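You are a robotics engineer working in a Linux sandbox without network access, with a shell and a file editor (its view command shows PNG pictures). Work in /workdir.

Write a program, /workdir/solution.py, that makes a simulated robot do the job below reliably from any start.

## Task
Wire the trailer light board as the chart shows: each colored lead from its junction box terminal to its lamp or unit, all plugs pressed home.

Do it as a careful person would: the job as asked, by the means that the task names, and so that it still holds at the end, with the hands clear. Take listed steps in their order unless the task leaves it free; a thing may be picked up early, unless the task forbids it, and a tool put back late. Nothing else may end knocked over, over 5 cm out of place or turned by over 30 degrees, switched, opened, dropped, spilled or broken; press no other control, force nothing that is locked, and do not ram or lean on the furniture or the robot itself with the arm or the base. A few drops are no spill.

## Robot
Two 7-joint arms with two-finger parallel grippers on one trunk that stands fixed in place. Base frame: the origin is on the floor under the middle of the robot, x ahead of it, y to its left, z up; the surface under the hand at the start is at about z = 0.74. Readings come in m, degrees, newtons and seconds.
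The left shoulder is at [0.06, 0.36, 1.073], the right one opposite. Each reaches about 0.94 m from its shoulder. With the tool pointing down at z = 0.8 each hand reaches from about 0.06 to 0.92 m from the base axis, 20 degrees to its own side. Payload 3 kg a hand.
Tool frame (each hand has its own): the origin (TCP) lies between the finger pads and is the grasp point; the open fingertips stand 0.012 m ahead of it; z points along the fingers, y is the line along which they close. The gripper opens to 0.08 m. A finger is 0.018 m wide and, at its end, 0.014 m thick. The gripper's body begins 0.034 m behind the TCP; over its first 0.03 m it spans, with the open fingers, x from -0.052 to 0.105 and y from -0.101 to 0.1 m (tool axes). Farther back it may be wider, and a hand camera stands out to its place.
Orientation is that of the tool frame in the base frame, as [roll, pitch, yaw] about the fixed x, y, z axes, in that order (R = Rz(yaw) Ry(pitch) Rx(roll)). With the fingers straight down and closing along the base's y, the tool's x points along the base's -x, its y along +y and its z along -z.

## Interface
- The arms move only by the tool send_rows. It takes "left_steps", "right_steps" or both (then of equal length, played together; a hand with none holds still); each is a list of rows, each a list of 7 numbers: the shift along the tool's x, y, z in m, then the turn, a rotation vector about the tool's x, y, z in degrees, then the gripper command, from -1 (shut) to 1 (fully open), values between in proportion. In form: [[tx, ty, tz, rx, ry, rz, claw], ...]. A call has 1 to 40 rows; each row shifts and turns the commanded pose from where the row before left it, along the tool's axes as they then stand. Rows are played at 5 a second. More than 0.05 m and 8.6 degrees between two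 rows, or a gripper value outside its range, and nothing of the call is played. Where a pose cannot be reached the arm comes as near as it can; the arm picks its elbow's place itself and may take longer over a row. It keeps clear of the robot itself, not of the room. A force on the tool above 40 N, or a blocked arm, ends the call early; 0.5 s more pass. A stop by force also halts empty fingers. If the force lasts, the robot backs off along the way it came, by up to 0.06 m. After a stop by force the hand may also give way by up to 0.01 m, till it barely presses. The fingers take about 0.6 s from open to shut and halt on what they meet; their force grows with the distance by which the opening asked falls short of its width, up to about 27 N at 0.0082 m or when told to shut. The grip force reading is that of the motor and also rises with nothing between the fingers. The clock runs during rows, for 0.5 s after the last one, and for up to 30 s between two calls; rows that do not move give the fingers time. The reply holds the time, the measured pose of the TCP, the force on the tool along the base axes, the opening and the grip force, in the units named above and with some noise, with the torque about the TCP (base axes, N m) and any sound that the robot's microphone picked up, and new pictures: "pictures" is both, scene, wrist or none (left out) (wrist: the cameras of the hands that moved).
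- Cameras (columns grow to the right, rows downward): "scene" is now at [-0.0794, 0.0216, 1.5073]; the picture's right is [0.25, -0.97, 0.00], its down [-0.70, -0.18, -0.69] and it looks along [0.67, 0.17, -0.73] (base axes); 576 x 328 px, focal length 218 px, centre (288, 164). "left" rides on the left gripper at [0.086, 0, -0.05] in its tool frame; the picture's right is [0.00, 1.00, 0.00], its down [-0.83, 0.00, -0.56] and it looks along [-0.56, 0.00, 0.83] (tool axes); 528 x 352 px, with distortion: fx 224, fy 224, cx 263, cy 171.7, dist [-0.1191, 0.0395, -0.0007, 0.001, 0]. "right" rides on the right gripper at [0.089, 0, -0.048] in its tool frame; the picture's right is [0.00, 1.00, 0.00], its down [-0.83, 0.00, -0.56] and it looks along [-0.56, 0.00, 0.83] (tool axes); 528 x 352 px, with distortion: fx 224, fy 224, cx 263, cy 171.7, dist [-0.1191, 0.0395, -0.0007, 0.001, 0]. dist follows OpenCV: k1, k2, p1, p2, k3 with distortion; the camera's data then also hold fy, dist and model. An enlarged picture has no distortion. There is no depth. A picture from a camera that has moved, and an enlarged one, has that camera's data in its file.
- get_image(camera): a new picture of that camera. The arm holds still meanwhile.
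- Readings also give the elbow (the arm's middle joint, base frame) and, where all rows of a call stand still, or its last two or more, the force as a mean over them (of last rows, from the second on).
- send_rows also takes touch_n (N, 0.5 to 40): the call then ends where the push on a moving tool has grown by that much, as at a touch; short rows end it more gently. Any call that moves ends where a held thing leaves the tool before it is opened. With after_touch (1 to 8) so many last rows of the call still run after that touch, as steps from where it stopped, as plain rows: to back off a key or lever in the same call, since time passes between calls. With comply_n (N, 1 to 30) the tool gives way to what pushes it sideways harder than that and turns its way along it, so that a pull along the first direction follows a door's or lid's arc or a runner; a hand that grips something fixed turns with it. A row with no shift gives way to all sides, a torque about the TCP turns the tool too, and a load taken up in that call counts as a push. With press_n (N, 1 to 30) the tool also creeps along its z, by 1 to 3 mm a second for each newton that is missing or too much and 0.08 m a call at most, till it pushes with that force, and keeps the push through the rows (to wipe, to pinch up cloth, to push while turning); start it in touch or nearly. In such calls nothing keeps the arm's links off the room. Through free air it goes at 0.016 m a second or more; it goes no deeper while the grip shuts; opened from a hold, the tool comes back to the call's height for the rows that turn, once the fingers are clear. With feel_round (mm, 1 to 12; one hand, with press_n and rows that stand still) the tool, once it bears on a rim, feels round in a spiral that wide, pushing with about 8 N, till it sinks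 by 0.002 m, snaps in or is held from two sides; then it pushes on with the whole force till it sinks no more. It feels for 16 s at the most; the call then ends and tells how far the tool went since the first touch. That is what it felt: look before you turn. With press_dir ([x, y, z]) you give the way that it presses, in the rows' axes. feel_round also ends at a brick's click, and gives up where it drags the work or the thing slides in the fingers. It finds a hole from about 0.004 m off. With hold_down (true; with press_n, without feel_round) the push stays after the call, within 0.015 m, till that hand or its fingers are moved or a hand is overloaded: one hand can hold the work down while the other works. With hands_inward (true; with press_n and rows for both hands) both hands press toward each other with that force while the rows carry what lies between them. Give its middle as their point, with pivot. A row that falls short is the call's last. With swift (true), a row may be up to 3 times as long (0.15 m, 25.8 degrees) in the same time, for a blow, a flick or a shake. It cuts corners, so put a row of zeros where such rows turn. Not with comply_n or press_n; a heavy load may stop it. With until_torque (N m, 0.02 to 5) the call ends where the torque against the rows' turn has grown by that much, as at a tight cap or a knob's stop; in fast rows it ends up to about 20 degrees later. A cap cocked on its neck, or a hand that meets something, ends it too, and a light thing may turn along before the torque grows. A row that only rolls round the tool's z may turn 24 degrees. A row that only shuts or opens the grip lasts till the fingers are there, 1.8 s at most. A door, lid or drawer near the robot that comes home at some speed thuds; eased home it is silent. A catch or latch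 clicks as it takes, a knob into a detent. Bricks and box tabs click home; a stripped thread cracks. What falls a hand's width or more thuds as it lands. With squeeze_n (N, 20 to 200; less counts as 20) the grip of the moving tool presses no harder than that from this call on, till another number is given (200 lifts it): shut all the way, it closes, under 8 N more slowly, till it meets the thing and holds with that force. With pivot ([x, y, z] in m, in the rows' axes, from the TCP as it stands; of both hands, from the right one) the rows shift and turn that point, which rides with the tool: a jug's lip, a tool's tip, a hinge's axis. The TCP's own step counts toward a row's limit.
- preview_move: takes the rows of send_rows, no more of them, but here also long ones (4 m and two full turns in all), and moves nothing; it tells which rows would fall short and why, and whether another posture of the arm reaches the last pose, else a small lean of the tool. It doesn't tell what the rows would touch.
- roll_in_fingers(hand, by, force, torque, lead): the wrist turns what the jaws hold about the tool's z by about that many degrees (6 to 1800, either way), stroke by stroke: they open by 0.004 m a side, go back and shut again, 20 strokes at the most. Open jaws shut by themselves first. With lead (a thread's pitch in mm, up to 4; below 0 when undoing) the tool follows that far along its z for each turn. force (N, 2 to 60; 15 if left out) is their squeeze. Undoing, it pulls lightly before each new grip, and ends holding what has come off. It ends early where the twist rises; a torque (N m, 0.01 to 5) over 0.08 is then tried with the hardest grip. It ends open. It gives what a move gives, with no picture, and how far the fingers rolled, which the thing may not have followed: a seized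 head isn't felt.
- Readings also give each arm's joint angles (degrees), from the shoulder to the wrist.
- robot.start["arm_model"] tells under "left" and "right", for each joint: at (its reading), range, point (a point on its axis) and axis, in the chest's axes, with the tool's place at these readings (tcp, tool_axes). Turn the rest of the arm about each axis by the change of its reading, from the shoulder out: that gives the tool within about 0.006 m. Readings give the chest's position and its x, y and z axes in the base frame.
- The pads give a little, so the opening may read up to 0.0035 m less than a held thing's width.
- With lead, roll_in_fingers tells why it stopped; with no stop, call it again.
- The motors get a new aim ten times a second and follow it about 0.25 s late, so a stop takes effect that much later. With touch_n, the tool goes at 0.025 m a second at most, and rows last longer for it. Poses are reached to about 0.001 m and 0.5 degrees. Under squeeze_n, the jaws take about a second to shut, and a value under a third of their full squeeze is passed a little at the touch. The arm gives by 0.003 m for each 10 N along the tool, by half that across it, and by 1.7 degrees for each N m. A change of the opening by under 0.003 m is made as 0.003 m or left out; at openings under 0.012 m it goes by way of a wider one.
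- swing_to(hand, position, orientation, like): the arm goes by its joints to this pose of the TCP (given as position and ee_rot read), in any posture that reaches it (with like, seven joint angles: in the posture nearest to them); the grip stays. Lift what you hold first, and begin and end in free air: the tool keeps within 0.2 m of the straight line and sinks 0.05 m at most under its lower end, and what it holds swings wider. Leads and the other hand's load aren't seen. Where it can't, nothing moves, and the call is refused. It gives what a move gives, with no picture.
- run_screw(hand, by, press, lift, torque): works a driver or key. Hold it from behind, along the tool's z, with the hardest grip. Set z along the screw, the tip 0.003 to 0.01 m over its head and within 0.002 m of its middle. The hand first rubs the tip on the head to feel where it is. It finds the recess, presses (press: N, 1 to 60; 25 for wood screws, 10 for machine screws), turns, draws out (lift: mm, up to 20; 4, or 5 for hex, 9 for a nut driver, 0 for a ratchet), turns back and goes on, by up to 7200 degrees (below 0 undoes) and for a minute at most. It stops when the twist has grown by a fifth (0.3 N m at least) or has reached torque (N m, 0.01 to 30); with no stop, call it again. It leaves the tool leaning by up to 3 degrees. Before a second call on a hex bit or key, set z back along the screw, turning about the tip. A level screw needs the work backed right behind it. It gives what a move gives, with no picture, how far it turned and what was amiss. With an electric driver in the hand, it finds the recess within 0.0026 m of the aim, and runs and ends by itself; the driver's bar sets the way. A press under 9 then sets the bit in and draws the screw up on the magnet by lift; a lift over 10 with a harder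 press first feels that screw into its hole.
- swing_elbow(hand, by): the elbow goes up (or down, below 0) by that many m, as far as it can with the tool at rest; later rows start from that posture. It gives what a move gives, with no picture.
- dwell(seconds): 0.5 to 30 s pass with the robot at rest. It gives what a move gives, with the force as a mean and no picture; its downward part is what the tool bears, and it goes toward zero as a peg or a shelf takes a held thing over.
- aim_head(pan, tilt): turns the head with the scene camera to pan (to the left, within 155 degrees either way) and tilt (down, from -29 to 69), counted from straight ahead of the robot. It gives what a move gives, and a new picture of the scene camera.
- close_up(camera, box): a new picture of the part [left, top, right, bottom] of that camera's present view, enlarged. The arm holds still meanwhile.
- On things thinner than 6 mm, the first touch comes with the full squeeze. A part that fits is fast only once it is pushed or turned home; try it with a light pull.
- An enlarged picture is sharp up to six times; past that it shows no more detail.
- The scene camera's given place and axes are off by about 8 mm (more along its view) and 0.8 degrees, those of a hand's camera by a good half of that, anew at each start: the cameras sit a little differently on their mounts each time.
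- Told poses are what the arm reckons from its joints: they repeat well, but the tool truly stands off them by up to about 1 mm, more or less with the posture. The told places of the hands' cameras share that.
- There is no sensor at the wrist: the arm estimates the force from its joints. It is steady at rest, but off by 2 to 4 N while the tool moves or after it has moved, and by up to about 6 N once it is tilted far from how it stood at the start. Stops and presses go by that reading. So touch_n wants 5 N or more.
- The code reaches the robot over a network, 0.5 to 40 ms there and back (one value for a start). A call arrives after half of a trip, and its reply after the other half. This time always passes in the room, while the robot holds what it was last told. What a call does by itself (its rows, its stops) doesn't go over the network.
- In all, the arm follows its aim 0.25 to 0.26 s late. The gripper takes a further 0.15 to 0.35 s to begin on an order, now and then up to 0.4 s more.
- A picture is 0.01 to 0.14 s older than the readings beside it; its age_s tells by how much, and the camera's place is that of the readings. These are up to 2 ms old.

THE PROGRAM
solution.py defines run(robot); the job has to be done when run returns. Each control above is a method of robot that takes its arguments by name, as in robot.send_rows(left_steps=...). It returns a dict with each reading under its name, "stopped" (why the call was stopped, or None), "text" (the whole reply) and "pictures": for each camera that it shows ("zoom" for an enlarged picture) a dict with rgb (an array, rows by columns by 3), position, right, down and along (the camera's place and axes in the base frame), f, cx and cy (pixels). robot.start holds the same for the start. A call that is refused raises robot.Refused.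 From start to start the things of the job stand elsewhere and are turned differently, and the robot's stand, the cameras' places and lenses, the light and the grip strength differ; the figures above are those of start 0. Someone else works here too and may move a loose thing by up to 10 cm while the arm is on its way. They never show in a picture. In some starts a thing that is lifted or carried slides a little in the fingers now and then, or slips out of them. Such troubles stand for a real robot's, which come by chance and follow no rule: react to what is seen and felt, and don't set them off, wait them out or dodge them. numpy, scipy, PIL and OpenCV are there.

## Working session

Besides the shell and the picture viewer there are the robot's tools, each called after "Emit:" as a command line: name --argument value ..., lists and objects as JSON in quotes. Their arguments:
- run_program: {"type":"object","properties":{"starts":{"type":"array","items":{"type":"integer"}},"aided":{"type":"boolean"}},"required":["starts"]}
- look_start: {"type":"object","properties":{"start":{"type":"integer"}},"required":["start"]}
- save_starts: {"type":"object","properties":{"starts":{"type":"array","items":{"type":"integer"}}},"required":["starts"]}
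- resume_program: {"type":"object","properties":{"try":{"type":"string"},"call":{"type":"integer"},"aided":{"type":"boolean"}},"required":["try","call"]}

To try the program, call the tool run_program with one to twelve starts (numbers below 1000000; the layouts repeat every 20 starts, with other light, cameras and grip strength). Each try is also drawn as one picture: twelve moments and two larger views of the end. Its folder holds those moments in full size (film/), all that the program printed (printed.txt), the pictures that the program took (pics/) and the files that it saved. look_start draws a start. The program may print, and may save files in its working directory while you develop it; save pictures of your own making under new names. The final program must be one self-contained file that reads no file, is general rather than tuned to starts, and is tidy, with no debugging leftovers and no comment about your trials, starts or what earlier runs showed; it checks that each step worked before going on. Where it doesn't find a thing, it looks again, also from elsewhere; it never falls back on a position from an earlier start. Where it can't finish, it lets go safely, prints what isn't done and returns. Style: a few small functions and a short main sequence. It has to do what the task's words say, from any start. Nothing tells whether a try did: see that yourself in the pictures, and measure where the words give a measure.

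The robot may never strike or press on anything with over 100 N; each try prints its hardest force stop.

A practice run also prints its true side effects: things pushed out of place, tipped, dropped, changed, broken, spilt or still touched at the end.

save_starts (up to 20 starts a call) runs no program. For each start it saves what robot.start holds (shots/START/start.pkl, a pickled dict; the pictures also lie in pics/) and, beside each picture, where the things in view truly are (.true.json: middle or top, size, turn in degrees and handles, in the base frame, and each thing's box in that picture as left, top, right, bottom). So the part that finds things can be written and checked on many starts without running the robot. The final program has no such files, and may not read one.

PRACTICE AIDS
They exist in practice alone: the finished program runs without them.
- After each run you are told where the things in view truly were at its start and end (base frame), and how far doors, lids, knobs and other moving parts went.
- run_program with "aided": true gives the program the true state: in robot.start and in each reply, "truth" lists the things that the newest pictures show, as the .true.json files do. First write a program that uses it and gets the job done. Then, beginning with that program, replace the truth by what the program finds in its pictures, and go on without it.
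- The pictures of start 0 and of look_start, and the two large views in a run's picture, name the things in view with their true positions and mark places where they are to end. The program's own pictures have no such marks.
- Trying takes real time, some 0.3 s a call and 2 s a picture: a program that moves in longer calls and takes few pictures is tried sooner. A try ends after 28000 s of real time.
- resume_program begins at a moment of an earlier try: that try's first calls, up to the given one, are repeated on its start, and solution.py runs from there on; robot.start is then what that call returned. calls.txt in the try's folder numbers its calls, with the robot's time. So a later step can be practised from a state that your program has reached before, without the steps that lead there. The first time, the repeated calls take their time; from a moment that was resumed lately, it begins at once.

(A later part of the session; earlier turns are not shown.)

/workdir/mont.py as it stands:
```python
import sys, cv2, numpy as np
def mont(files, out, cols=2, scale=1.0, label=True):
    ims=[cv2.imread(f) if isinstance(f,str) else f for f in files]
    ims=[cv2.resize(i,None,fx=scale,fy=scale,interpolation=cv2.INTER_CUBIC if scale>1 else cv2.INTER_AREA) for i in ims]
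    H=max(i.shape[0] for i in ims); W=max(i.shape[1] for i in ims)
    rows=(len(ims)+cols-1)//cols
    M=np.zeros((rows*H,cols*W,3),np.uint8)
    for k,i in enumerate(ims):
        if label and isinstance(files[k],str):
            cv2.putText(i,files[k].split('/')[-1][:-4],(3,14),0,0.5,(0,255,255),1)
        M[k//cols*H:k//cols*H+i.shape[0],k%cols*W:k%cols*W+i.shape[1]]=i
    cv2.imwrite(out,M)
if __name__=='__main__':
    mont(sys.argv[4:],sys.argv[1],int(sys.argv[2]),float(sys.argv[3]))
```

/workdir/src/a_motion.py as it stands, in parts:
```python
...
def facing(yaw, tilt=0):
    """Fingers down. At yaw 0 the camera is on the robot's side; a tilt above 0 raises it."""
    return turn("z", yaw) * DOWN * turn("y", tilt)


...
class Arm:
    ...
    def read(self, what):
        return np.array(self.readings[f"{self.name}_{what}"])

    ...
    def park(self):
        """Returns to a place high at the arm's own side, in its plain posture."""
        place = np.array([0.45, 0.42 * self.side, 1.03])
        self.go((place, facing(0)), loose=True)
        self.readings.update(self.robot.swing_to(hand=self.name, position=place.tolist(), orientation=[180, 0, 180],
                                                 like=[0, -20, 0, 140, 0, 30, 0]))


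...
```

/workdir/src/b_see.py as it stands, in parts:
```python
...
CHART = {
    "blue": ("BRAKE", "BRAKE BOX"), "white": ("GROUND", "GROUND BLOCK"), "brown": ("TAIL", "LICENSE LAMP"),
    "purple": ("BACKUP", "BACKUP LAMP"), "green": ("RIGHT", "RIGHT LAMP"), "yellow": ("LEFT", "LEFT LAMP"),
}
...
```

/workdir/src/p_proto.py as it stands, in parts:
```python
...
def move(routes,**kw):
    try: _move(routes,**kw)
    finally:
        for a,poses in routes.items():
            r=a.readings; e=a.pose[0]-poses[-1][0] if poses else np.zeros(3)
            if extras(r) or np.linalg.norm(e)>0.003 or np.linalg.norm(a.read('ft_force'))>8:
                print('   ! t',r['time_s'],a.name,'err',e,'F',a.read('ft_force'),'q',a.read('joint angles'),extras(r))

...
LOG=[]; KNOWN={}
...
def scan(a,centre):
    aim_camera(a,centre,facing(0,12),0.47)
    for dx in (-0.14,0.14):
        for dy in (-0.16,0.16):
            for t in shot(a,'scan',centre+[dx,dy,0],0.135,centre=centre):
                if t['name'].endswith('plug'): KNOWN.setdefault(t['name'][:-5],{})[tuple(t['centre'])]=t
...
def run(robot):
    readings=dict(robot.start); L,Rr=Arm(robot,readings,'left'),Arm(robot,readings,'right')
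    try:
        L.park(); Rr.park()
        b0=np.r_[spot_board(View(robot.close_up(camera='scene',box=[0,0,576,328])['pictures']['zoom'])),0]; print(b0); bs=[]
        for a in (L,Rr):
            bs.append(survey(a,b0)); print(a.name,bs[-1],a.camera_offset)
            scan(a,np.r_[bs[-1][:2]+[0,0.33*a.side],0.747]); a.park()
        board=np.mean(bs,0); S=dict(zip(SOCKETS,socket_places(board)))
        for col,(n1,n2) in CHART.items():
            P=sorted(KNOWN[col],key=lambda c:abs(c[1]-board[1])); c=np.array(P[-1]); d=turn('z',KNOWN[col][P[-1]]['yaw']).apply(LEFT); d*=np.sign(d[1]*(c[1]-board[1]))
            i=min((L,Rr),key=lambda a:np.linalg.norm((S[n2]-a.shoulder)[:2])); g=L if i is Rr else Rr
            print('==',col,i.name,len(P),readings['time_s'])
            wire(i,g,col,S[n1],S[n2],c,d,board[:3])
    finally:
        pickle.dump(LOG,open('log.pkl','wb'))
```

```bash
cd /workdir; for r in 012_start0 012_start2; do echo $r; cut -c1-150 runs/$r/printed.txt | grep -v '^   ! .*\[\]$' | grep -v '^   ! ' | grep -v taken | sed 's/ q \[.*//' | head -n 105 | awk '/push/{printf "%s", gensub(/ +/," ","g",$0); next} {print}' | sed 's/push//g' | cut -c1-330; done
```

```text
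012_start0
[0.65  0.196 0.782 0.   ]
left [0.6544 0.1797 0.7817 0.1699] [-0.0028 -0.0001 -0.005   0.0052 -0.0052  0.0076]
right [0.6547 0.1802 0.7819 0.164 ] [-0.0013  0.0087 -0.0025 -0.0062  0.0059  0.0018]
== blue left 2 46.8
pick right blue [ 0.555 -0.222  0.747] [ 0.1736 -0.9848  0.    ] 90
   laid [0.473 0.072 0.749] [-0.2419 -0.9703  0.    ] 81 from [ 0.0743 -0.1673 -0.0504]
pick right blue [0.473 0.072 0.749] [-0.2419 -0.9703  0.    ] 81
   above: centre off [-0.0015 -0.001   0.0002] tilt 0 tcp off [-0.0009 -0.0003  0.    ]
  [ 0.0004 0.0001 -0.0038] [-4.6 0.2 4.8]  [ 0.0008 -0.0001 -0.0071] [-5.6 1.5 7.9]  [ 0.0011 0.0002 -0.0094] [-5.6 3. 15. ]     eased [ 0.0011  0.0002 -0.0094] [-1.6  2.1  4.7] SNAP
   after (array([0.655, 0.201, 0.796]), array([-0.1219, -0.9925,  0.    ]), 2) [0.6545 0.201  0.7818]
   above: centre off [0.0008 0.0003 0.0002] tilt 1 tcp off [0.0002 0.0001 0.0001]
  [ 0. -0.0001 -0.0039] [-2.3 0. 4.9]  [ 0.0002 -0.0002 -0.0069] [-3.9 0.5 9.9]  [ 0.0007 -0.0001 -0.0096] [-6.5 2.5 15.1]     eased [ 0.0007 -0.     -0.0096] [-2.1  1.6  2.8] SNAP
   after (array([0.576, 0.304, 0.797]), array([-0.866, -0.5  ,  0.   ]), 1) [0.5752 0.3037 0.7818]
== white left 2 143.5
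pick left white [0.486 0.635 0.747] [-0.0698  0.9976  0.    ] 90
pick right white [ 0.413 -0.074  0.747] [ 0.0872 -0.9962 -0.    ] 90
   laid [0.473 0.074 0.751] [-0.4848 -0.8746  0.    ] 71 from [ 0.0734 -0.1656 -0.0491]
pick right white [0.473 0.074 0.751] [-0.4848 -0.8746  0.    ] 71
   above: centre off [-0.0004 -0.001   0.0002] tilt 1 tcp off [ 0.0003 -0.0006 -0.0004]
  [ 0.0005 0.0003 -0.0047] [-1. 1.8 5.9]  [ 0.0005 0.0002 -0.0067] [-2.8 1.8 9.7]  [ 0.0008 0.0003 -0.0104] [-3. 3. 13.5]     eased [ 0.0008  0.0003 -0.0104] [1.3 3.  2.6] SNAP
   after (array([0.655, 0.243, 0.797]), array([ 0.1392, -0.9903,  0.    ]), 1) [0.6544 0.243  0.7818]
   above: centre off [ 0.0015  0.0003 -0.0008] tilt 2 tcp off [ 0.0002  0.0003 -0.0001]
  [ 0.001 0.0003 -0.0006] [-3.3 0.8 14.5]  [ 0.0022 -0.0001 -0.0006] [-2. 2.6 18. ]  [ 0.0031 -0.0002 -0.0011] [-1.8 1.3 21.6]  [ 0.0032 0.0004 -0.007 ] [-1.1 1.1 15. ]  [ 0.0037 -0. -0.0073] [-6.3 2.5 25.7]  [ 0.0035 -0. -0.0074] [-5. 1.9 29.4]     eased [ 0.0031  0.0001 -0.0073] [ 4.  -0.7  5.9] NO SNAP
   after (array([0.578, 0.204, 0.801]), array([-0.7193, -0.6947,  0.    ]), 4) [0.5755 0.2037 0.7818]
== brown left 2 270.8
pick left brown [0.732 0.633 0.747] [-0.0175  0.9998  0.    ] 90
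pick right brown [ 0.425 -0.072  0.747] [-0.0698 -0.9976 -0.    ] 90
   laid [0.478 0.076 0.751] [ 0.682  -0.7314 -0.    ] 70 from [ 0.0794 -0.1624 -0.0479]
pick right brown [0.478 0.076 0.751] [ 0.6947 -0.7193 -0.    ] 70
   above: centre off [ 0.0004  0.001  -0.0008] tilt 2 tcp off [ 0.001   0.0007 -0.001 ]
  [ 0.0003 -0.0001 -0.0032] [-1.3 -0.4 6.4]  [ 0.0008 -0.0005 -0.0046] [-3.4 0.7 11.5]  [ 0.0009 -0.001 -0.0092] [-1.6 2.1 11.8]     eased [ 0.001  -0.001  -0.0092] [-0.3  0.9  4.1] SNAP
   after (array([0.656, 0.159, 0.797]), array([ 0.9925, -0.1219,  0.    ]), 3) [0.6546 0.159  0.7818]
   above: centre off [0.0005 0.0008 0.0042] tilt 5 tcp off [ 0.0003  0.0006 -0.0006]
  [ 0.0003 0.0003 -0.0066] [ 1.4 -0.9 1.8]  [ 0.0009 0.0002 -0.0088] [-3.6 0.4 7.1]  [ 0.0014 -0.0001 -0.0104] [-6.2 0.6 15.6]  [ 0.0016 -0.0002 -0.0135] [-7.2 1.3 18.4]     eased [ 0.0016 -0.0002 -0.0135] [-1.1 -0.2  5.2] SNAP
   after (array([0.731, 0.204, 0.797]), array([-0.7547,  0.6561,  0.    ]), 3) [0.7295 0.2042 0.7818]
== purple left 2 400.8
pick right purple [ 0.717 -0.293  0.747] [-0.225  -0.9744  0.    ] 90
   laid [0.471 0.071 0.749] [-0.2756 -0.9613  0.    ] 81 from [ 0.0728 -0.1681 -0.0509]
pick right purple [0.471 0.071 0.749] [-0.2924 -0.9563  0.    ] 81
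   above: centre off [-0.0007  0.001  -0.0008] tilt 1 tcp off [ 0.0001  0.0008 -0.0006]
  [ 0.0005 -0.0001 -0.0023] [-1.4 2.8 9. ]  [ 0.0006 -0.0003 -0.0033] [-3.1 3.9 12.5]  [ 0.0014 -0.0012 -0.0044] [-5.3 2.8 17.5]  [ 0.0017 -0.0021 -0.0052] [-6.3 4.3 26.2]  [ 0.0011 -0.0027 -0.0099] [-7.4 1.9 21.4]  [ 0.0009 -0.0028 -0.0122] [-7.3 2. 22.1]     eased [ 0.0009 -0.0027 -0.0123] [-2.3 -0.3  5.8] SNAP
   after (array([0.655, 0.116, 0.797]), array([ 0.0175, -0.9998,  0.    ]), 3) [0.6547 0.117  0.7818]
   above: centre off [ 0.0012 -0.0007  0.0002] tilt 2 tcp off [ 0.0004 -0.001   0.0002]
  [ 0.0002 -0. -0.0033] [-1.1 -1.1 7.4]  [ 0.0014 -0.0005 -0.0044] [-3. 1. 13.6]  [ 0.002 -0.0005 -0.0047] [-4.2 1.2 19.2]  [ 0.0033 -0.0001 -0.0075] [-1.3 3.1 22.1]  [ 0.0035 -0.0003 -0.0076] [-3.5 3.7 27.6]  [ 0.0042 0.0001 -0.0121] [-1.1 3.6 23.3]     eased [ 0.0041  0.0002 -0.0121] [ 6.6 -0.7  4.2] NO SNAP
   after (array([0.578, 0.104, 0.8  ]), array([-0.8988, -0.4384,  0.    ]), 4) [0.5758 0.1037 0.7818]
Traceback (most recent call last):
  File "solution.py", line 363, in run
    P=sorted(KNOWN[col],key=lambda c:abs(c[1]-board[1])); c=np.array(P[-1]); d=turn('z',KNOWN[col][P[-1]]['yaw']).apply(LEFT); d*=np.sign(d[1]*(c[1]-b
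             ~~~~~^^^^^
KeyError: 'green'
012_start2
[0.698 0.028 0.782 0.   ]
left [ 0.7047  0.0299  0.7817 -0.0538] [-0.0015  0.0009  0.0051 -0.0016 -0.0016 -0.003 ]
right [ 0.706   0.0292  0.7836 -0.0539] [-0.0015  0.0011 -0.002  -0.0004  0.0026 -0.0017]
== blue left 2 47.5
pick right blue [ 0.582 -0.398  0.747] [ 0.2419 -0.9703  0.    ] 90
   laid [0.526 0.072 0.749] [-0.2419 -0.9703  0.    ] 81 from [ 0.0756 -0.1669 -0.0502]
pick right blue [0.526 0.072 0.749] [-0.2419 -0.9703  0.    ] 81
   above: centre off [-0.0004  0.0004 -0.0016] tilt 1 tcp off [ 0.      0.0008 -0.0005]
  [-0.0001 -0.0007 -0.0035] [-4.4 2.3 6.8]  [-0.0002 -0.001 -0.0048] [-5.5 3.2 12.7]  [-0.0001 -0.0016 -0.0069] [-6.2 5.4 17.5]  [-0.0001 -0.0014 -0.0088] [-11. 6.1 20.5]     eased [-0.0002 -0.0014 -0.0088] [-4.1  1.6  6.1] SNAP
   after (array([0.705, 0.05 , 0.797]), array([-0.0349, -0.9994,  0.    ]), 3) [0.7054 0.0506 0.7826]
   above: centre off [0.0005 0.0014 0.0014] tilt 1 tcp off [-0.0001  0.0007 -0.0005]
  [ 0.0009 -0.0003 -0.0047] [-0.6 0.8 5.2]  [ 0.001 -0.0001 -0.0061] [-2.9 1.9 11.6]  [ 0.0017 -0.0001 -0.0068] [-4.7 3.5 19.3]  [ 0.0031 -0.0003 -0.0072] [-6. 5.2 25.3]  [ 0.004 -0.0002 -0.0074] [-6.8 5.3 28.3]  [ 0.0041 -0.0002 -0.0076] [-6.2 5.6 30.3]     eased [ 0.0038 -0.     -0.0075] [ 4.2 -0.1  5.5] NO SNAP
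   after (array([0.615, 0.147, 0.884]), array([-0.9848,  0.1736,  0.    ]), 31) [0.6265 0.1536 0.7826]
== white left 2 151.9
pick left white [0.61  0.507 0.747] [-0.0349  0.9994  0.    ] 90
pick right white [ 0.459 -0.076  0.747] [ 0.0175 -0.9998 -0.    ] 90
   laid [0.52  0.07  0.751] [-0.5   -0.866  0.   ] 73 from [ 0.0716 -0.1704 -0.0498]
pick right white [0.52  0.071 0.75 ] [-0.4384 -0.8988  0.    ] 77
   above: centre off [ 0.0006  0.0004 -0.0026] tilt 1 tcp off [ 0.0003  0.0005 -0.0007]
  [ 0.0001 -0.0001 -0.0028] [-3.8 2.4 7.5]  [ 0.0001 -0.0007 -0.0042] [-5.7 4.1 10.6]  [ 0.0003 -0.0011 -0.008 ] [-6.5 2.8 14.9]     eased [ 0.0003 -0.0011 -0.008 ] [-2.1  1.2  4.5] SNAP
   after (array([0.705, 0.092, 0.797]), array([ 0.1392, -0.9903,  0.    ]), 2) [0.7054 0.0926 0.7826]
   above: centre off [0.0006 0.0004 0.0034] tilt 2 tcp off [-0.0001  0.0002  0.0008]
  [ 0.0011 -0.0003 -0.0053] [-0.8 0.6 4.2]  [ 0.0014 -0.0005 -0.0073] [-3.5 1.9 10.7]  [ 0.0024 -0.0003 -0.0075] [-5.8 4.8 18.3]  [ 0.0045 -0.0002 -0.0085] [-4.5 4.9 22.9]  [ 0.0054 -0.0001 -0.0092] [-4.4 4.4 27.9]  [ 0.0057 -0.0001 -0.0095] [-5.5 4.9 29.9]     eased [ 0.0053 -0.     -0.0094] [ 5.3 -1.   6. ] NO SNAP
   after (array([0.628, 0.054, 0.802]), array([-0.8192, -0.5736,  0.    ]), 6) [0.6264 0.0536 0.7826]
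== brown left 2 282.8
pick left brown [0.809 0.53  0.747] [0.1908 0.9816 0.    ] 90
pick right brown [ 0.447 -0.073  0.747] [-0.0872 -0.9962 -0.    ] 90
   laid [0.526 0.073 0.751] [-0.515  -0.8572  0.    ] 71 from [ 0.074  -0.1662 -0.049 ]
pick right brown [0.526 0.074 0.751] [-0.4848 -0.8746  0.    ] 74
   above: centre off [-0.0003 -0.0006  0.0004] tilt 1 tcp off [-0.0005 -0.      0.0002]
  [-0.0001 -0. -0.0035] [-4.9 5. 7.7]  [ 0.0004 0.0001 -0.0051] [-4.9 5.6 9.8]  [ 0.0003 -0.0009 -0.006 ] [-7.3 6.5 17.6]  [ 0.0005 -0.001 -0.0098] [-8.6 5.6 21.1]     eased [ 0.0004 -0.001  -0.0098] [-1.2  1.9  5.7] SNAP
   after (array([0.705, 0.008, 0.797]), array([ 0.2419, -0.9703,  0.    ]), 3) [0.7053 0.0086 0.7826]
   above: centre off [-0.0004  0.0005  0.0024] tilt 1 tcp off [0.0002 0.0003 0.0004]
  [ 0.0004 0.0003 -0.0047] [-2.1 1.4 5.8]  [ 0.0015 0.0001 -0.0061] [-3.2 1. 9.6]  [ 0.0025 -0.0001 -0.0075] [-5.6 3.4 15. ]  [ 0.0038 0.0001 -0.0078] [-6.6 4. 21.4]  [ 0.0047 -0.0002 -0.0085] [-9. 5.6 26.4]  [ 0.005 -0.0002 -0.0086] [-9.2 6.2 28.2]     eased [ 0.005  -0.0002 -0.0086] [1.6 1.6 8.9] NO SNAP
   after (array([0.782, 0.055, 0.802]), array([-0.7193, -0.6947,  0.    ]), 7) [0.7804 0.0535 0.7826]
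== purple right 2 421.3
pick right purple [ 0.785 -0.449  0.747] [ 0.1564 -0.9877  0.    ] 90
pick left purple [0.483 0.071 0.747] [ 0.8746  0.4848 -0.    ] 90
   laid [ 0.513 -0.047  0.753] [-0.8746  0.4848  0.    ] 64 from [ 0.0633  0.1927 -0.047 ]
pick left purple [ 0.513 -0.047  0.753] [-0.8746  0.4848  0.    ] 64
Traceback (most recent call last):
  File "solution.py", line 366, in run
    wire(i,g,col,S[n1],S[n2],c,d,board[:3])
    ~~~~^^^^^^^^^^^^^^^^^^^^^^^^^^^^^^^^^^^
  File "solution.py", line 338, in wire
    pick(g,col,c,d)
    ~~~~^^^^^^^^^^^
  File "solution.py", line 288, in pick
    if not a.holds: raise Trouble('missed')
                    ^^^^^^^^^^^^^^^^^^^^^^^
<run_path>.Trouble: missed
```

```bash
cd /workdir
cat > dv.py <<'E'
import pickle, cv2, numpy as np
from mont import mont
np.set_printoptions(precision=4, suppress=True, linewidth=170)
def load(run):
    L=pickle.load(open(f'runs/{run}/log.pkl','rb'))
    for e in L: e['pic']['rgb']=cv2.imdecode(e['pic']['rgb'],1); e['run']=run
    return L
E
python3 - <<'E'
from dv import *
L=load('012_start0')+load('012_start2')
ims=[e['pic']['rgb'][:,:,::-1].copy() for e in L if e['tag']=='scan']
mont(ims,'view/a.png',4,0.85)
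ims=[]
for tag in ('near','laid','side','meet','held','after'):
    for col in ('blue','white','brown','purple'):
        e=[e for e in L if e['tag']==tag and e['col']==col][-1]; ims.append(e['pic']['rgb'][:,:,::-1].copy())
mont(ims,'view/b.png',4,0.7)
E
```

```text
(no output)
```

View /workdir/view/a.png

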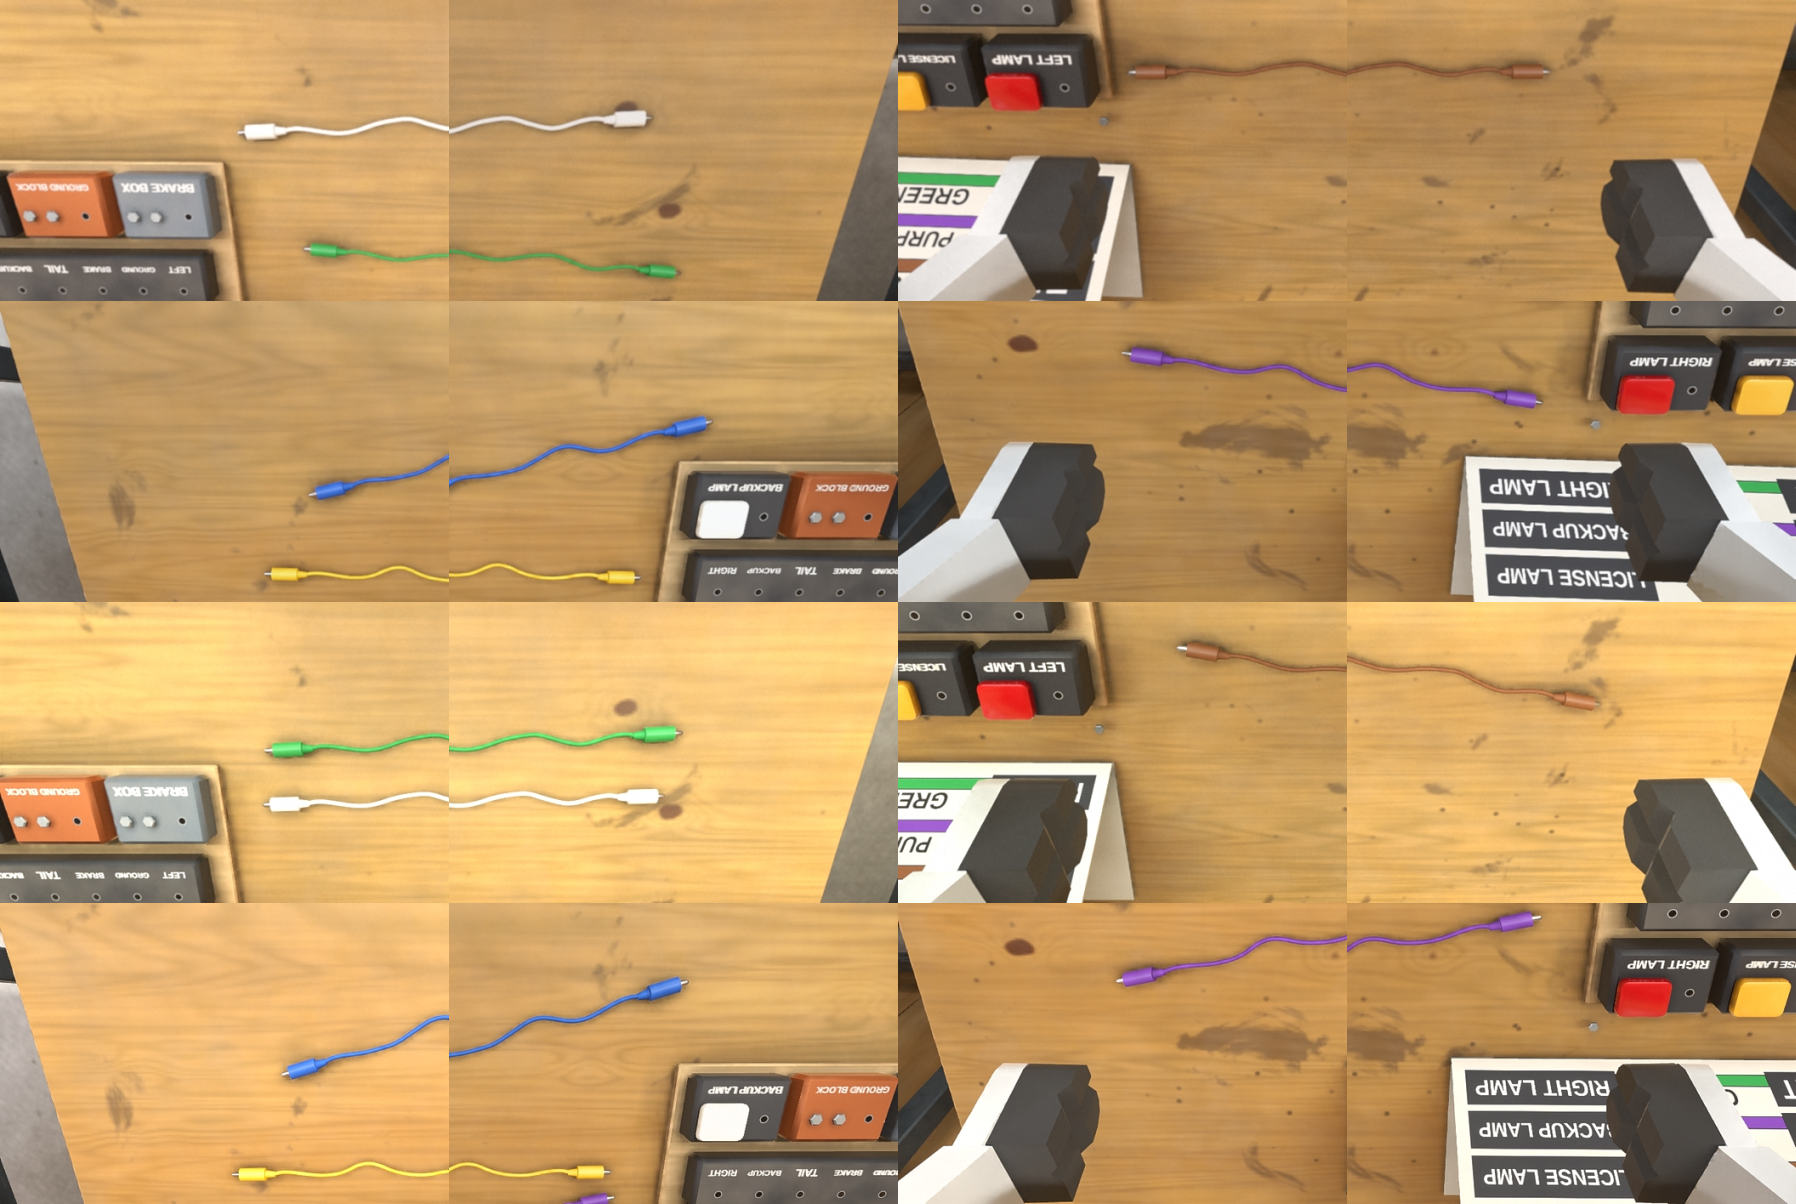

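View /workdir/view/b.png

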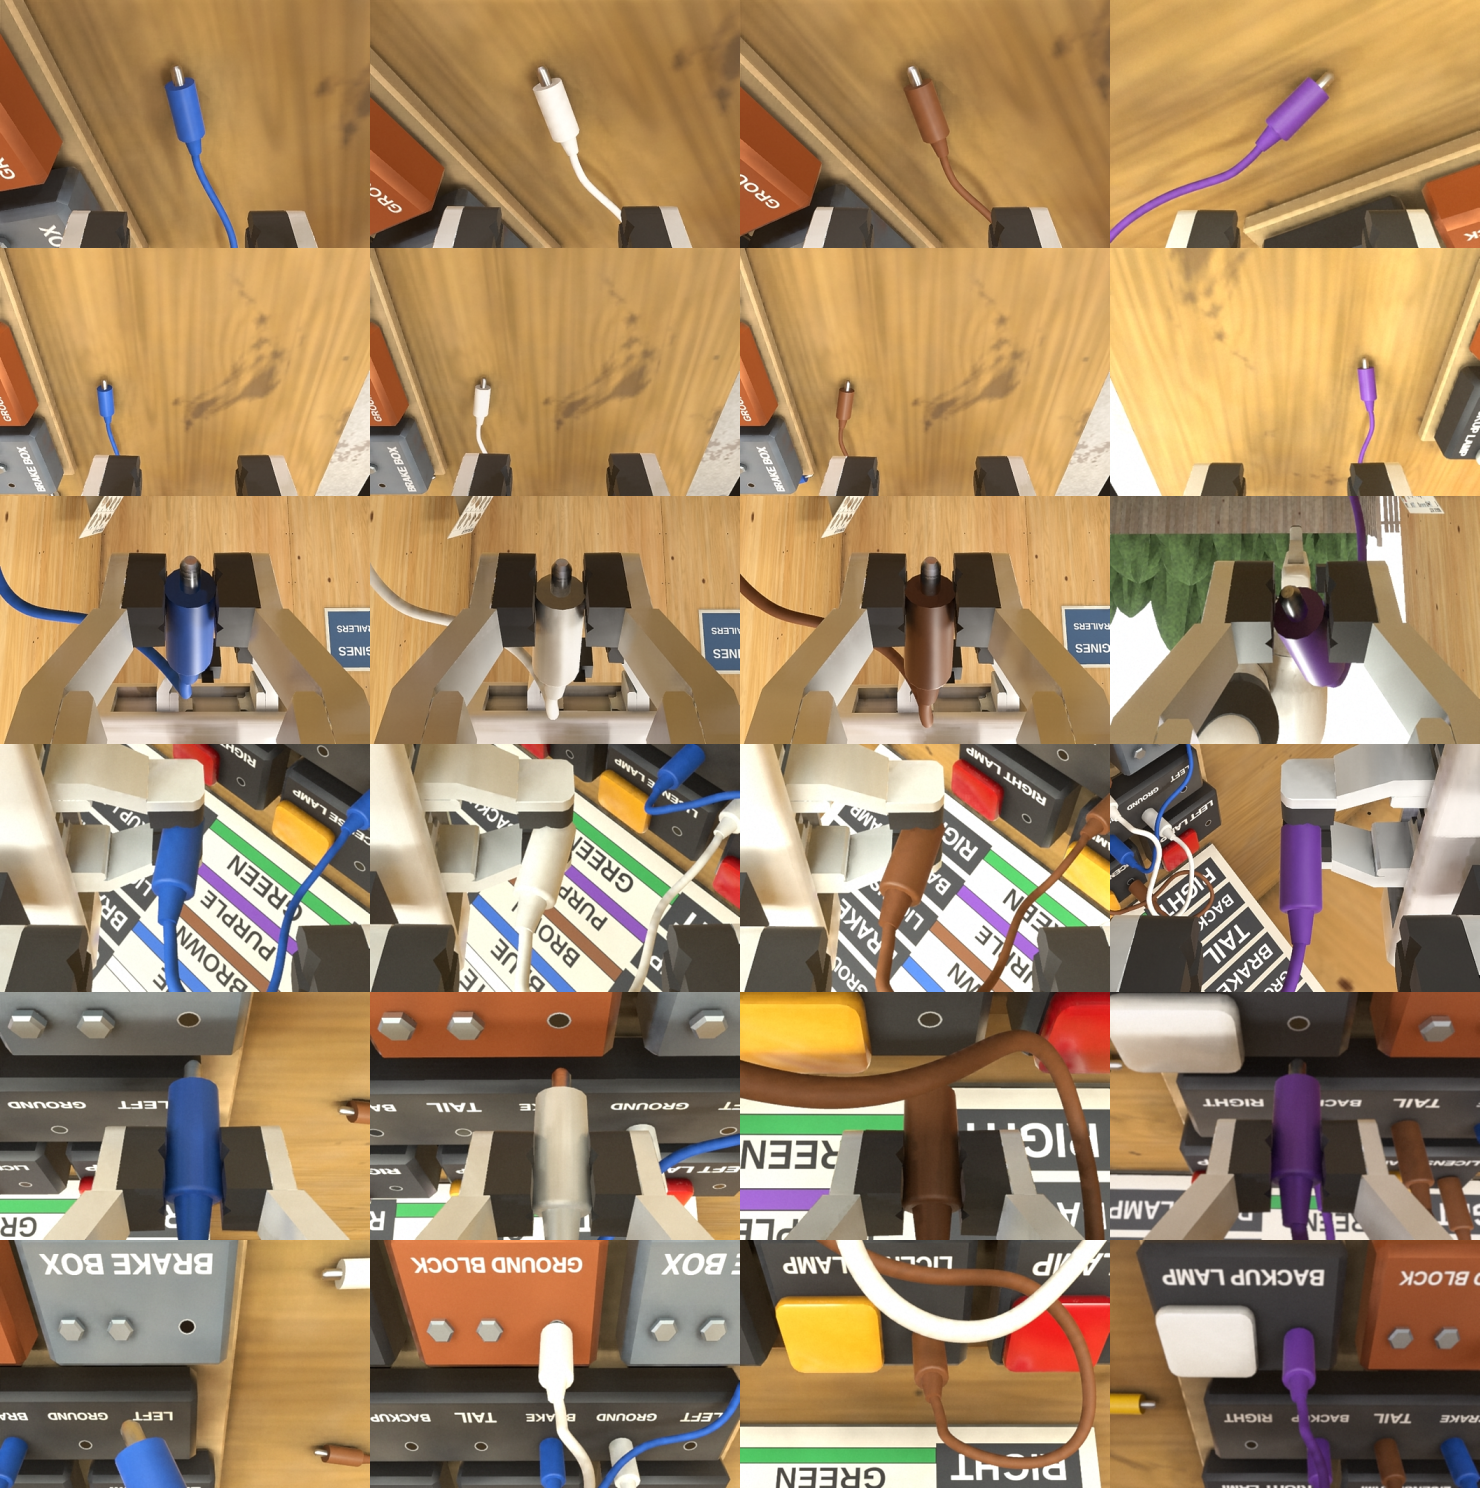

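```bash
cd /workdir; cp src/p_proto.py old/p_proto_012.py; python3 - <<'E'
s=open('src/p_proto.py').read()
s=s.replace("        for col,(n1,n2) in CHART.items():","        LOG[0]['board']=board\n        for col,(n1,n2) in []:")
s=s.replace("            scan(a,np.r_[bs[-1][:2]+[0,0.33*a.side],0.747]); a.park()","            t=readings['time_s']; scan(a,np.r_[bs[-1][:2]+[0.02,0.35*a.side],0.747])")
s=s.replace("        L.park(); Rr.park()\n","        move({a:[(np.array([0.42,0.45*a.side,1.05]),facing(0))] for a in (L,Rr)})\n")
open('src/p_scan.py','w').write(s)
E
cat src/a_motion.py src/b_see.py src/p_scan.py > solution.py; python3 -c "import solution"
```

```text
(no output)
```

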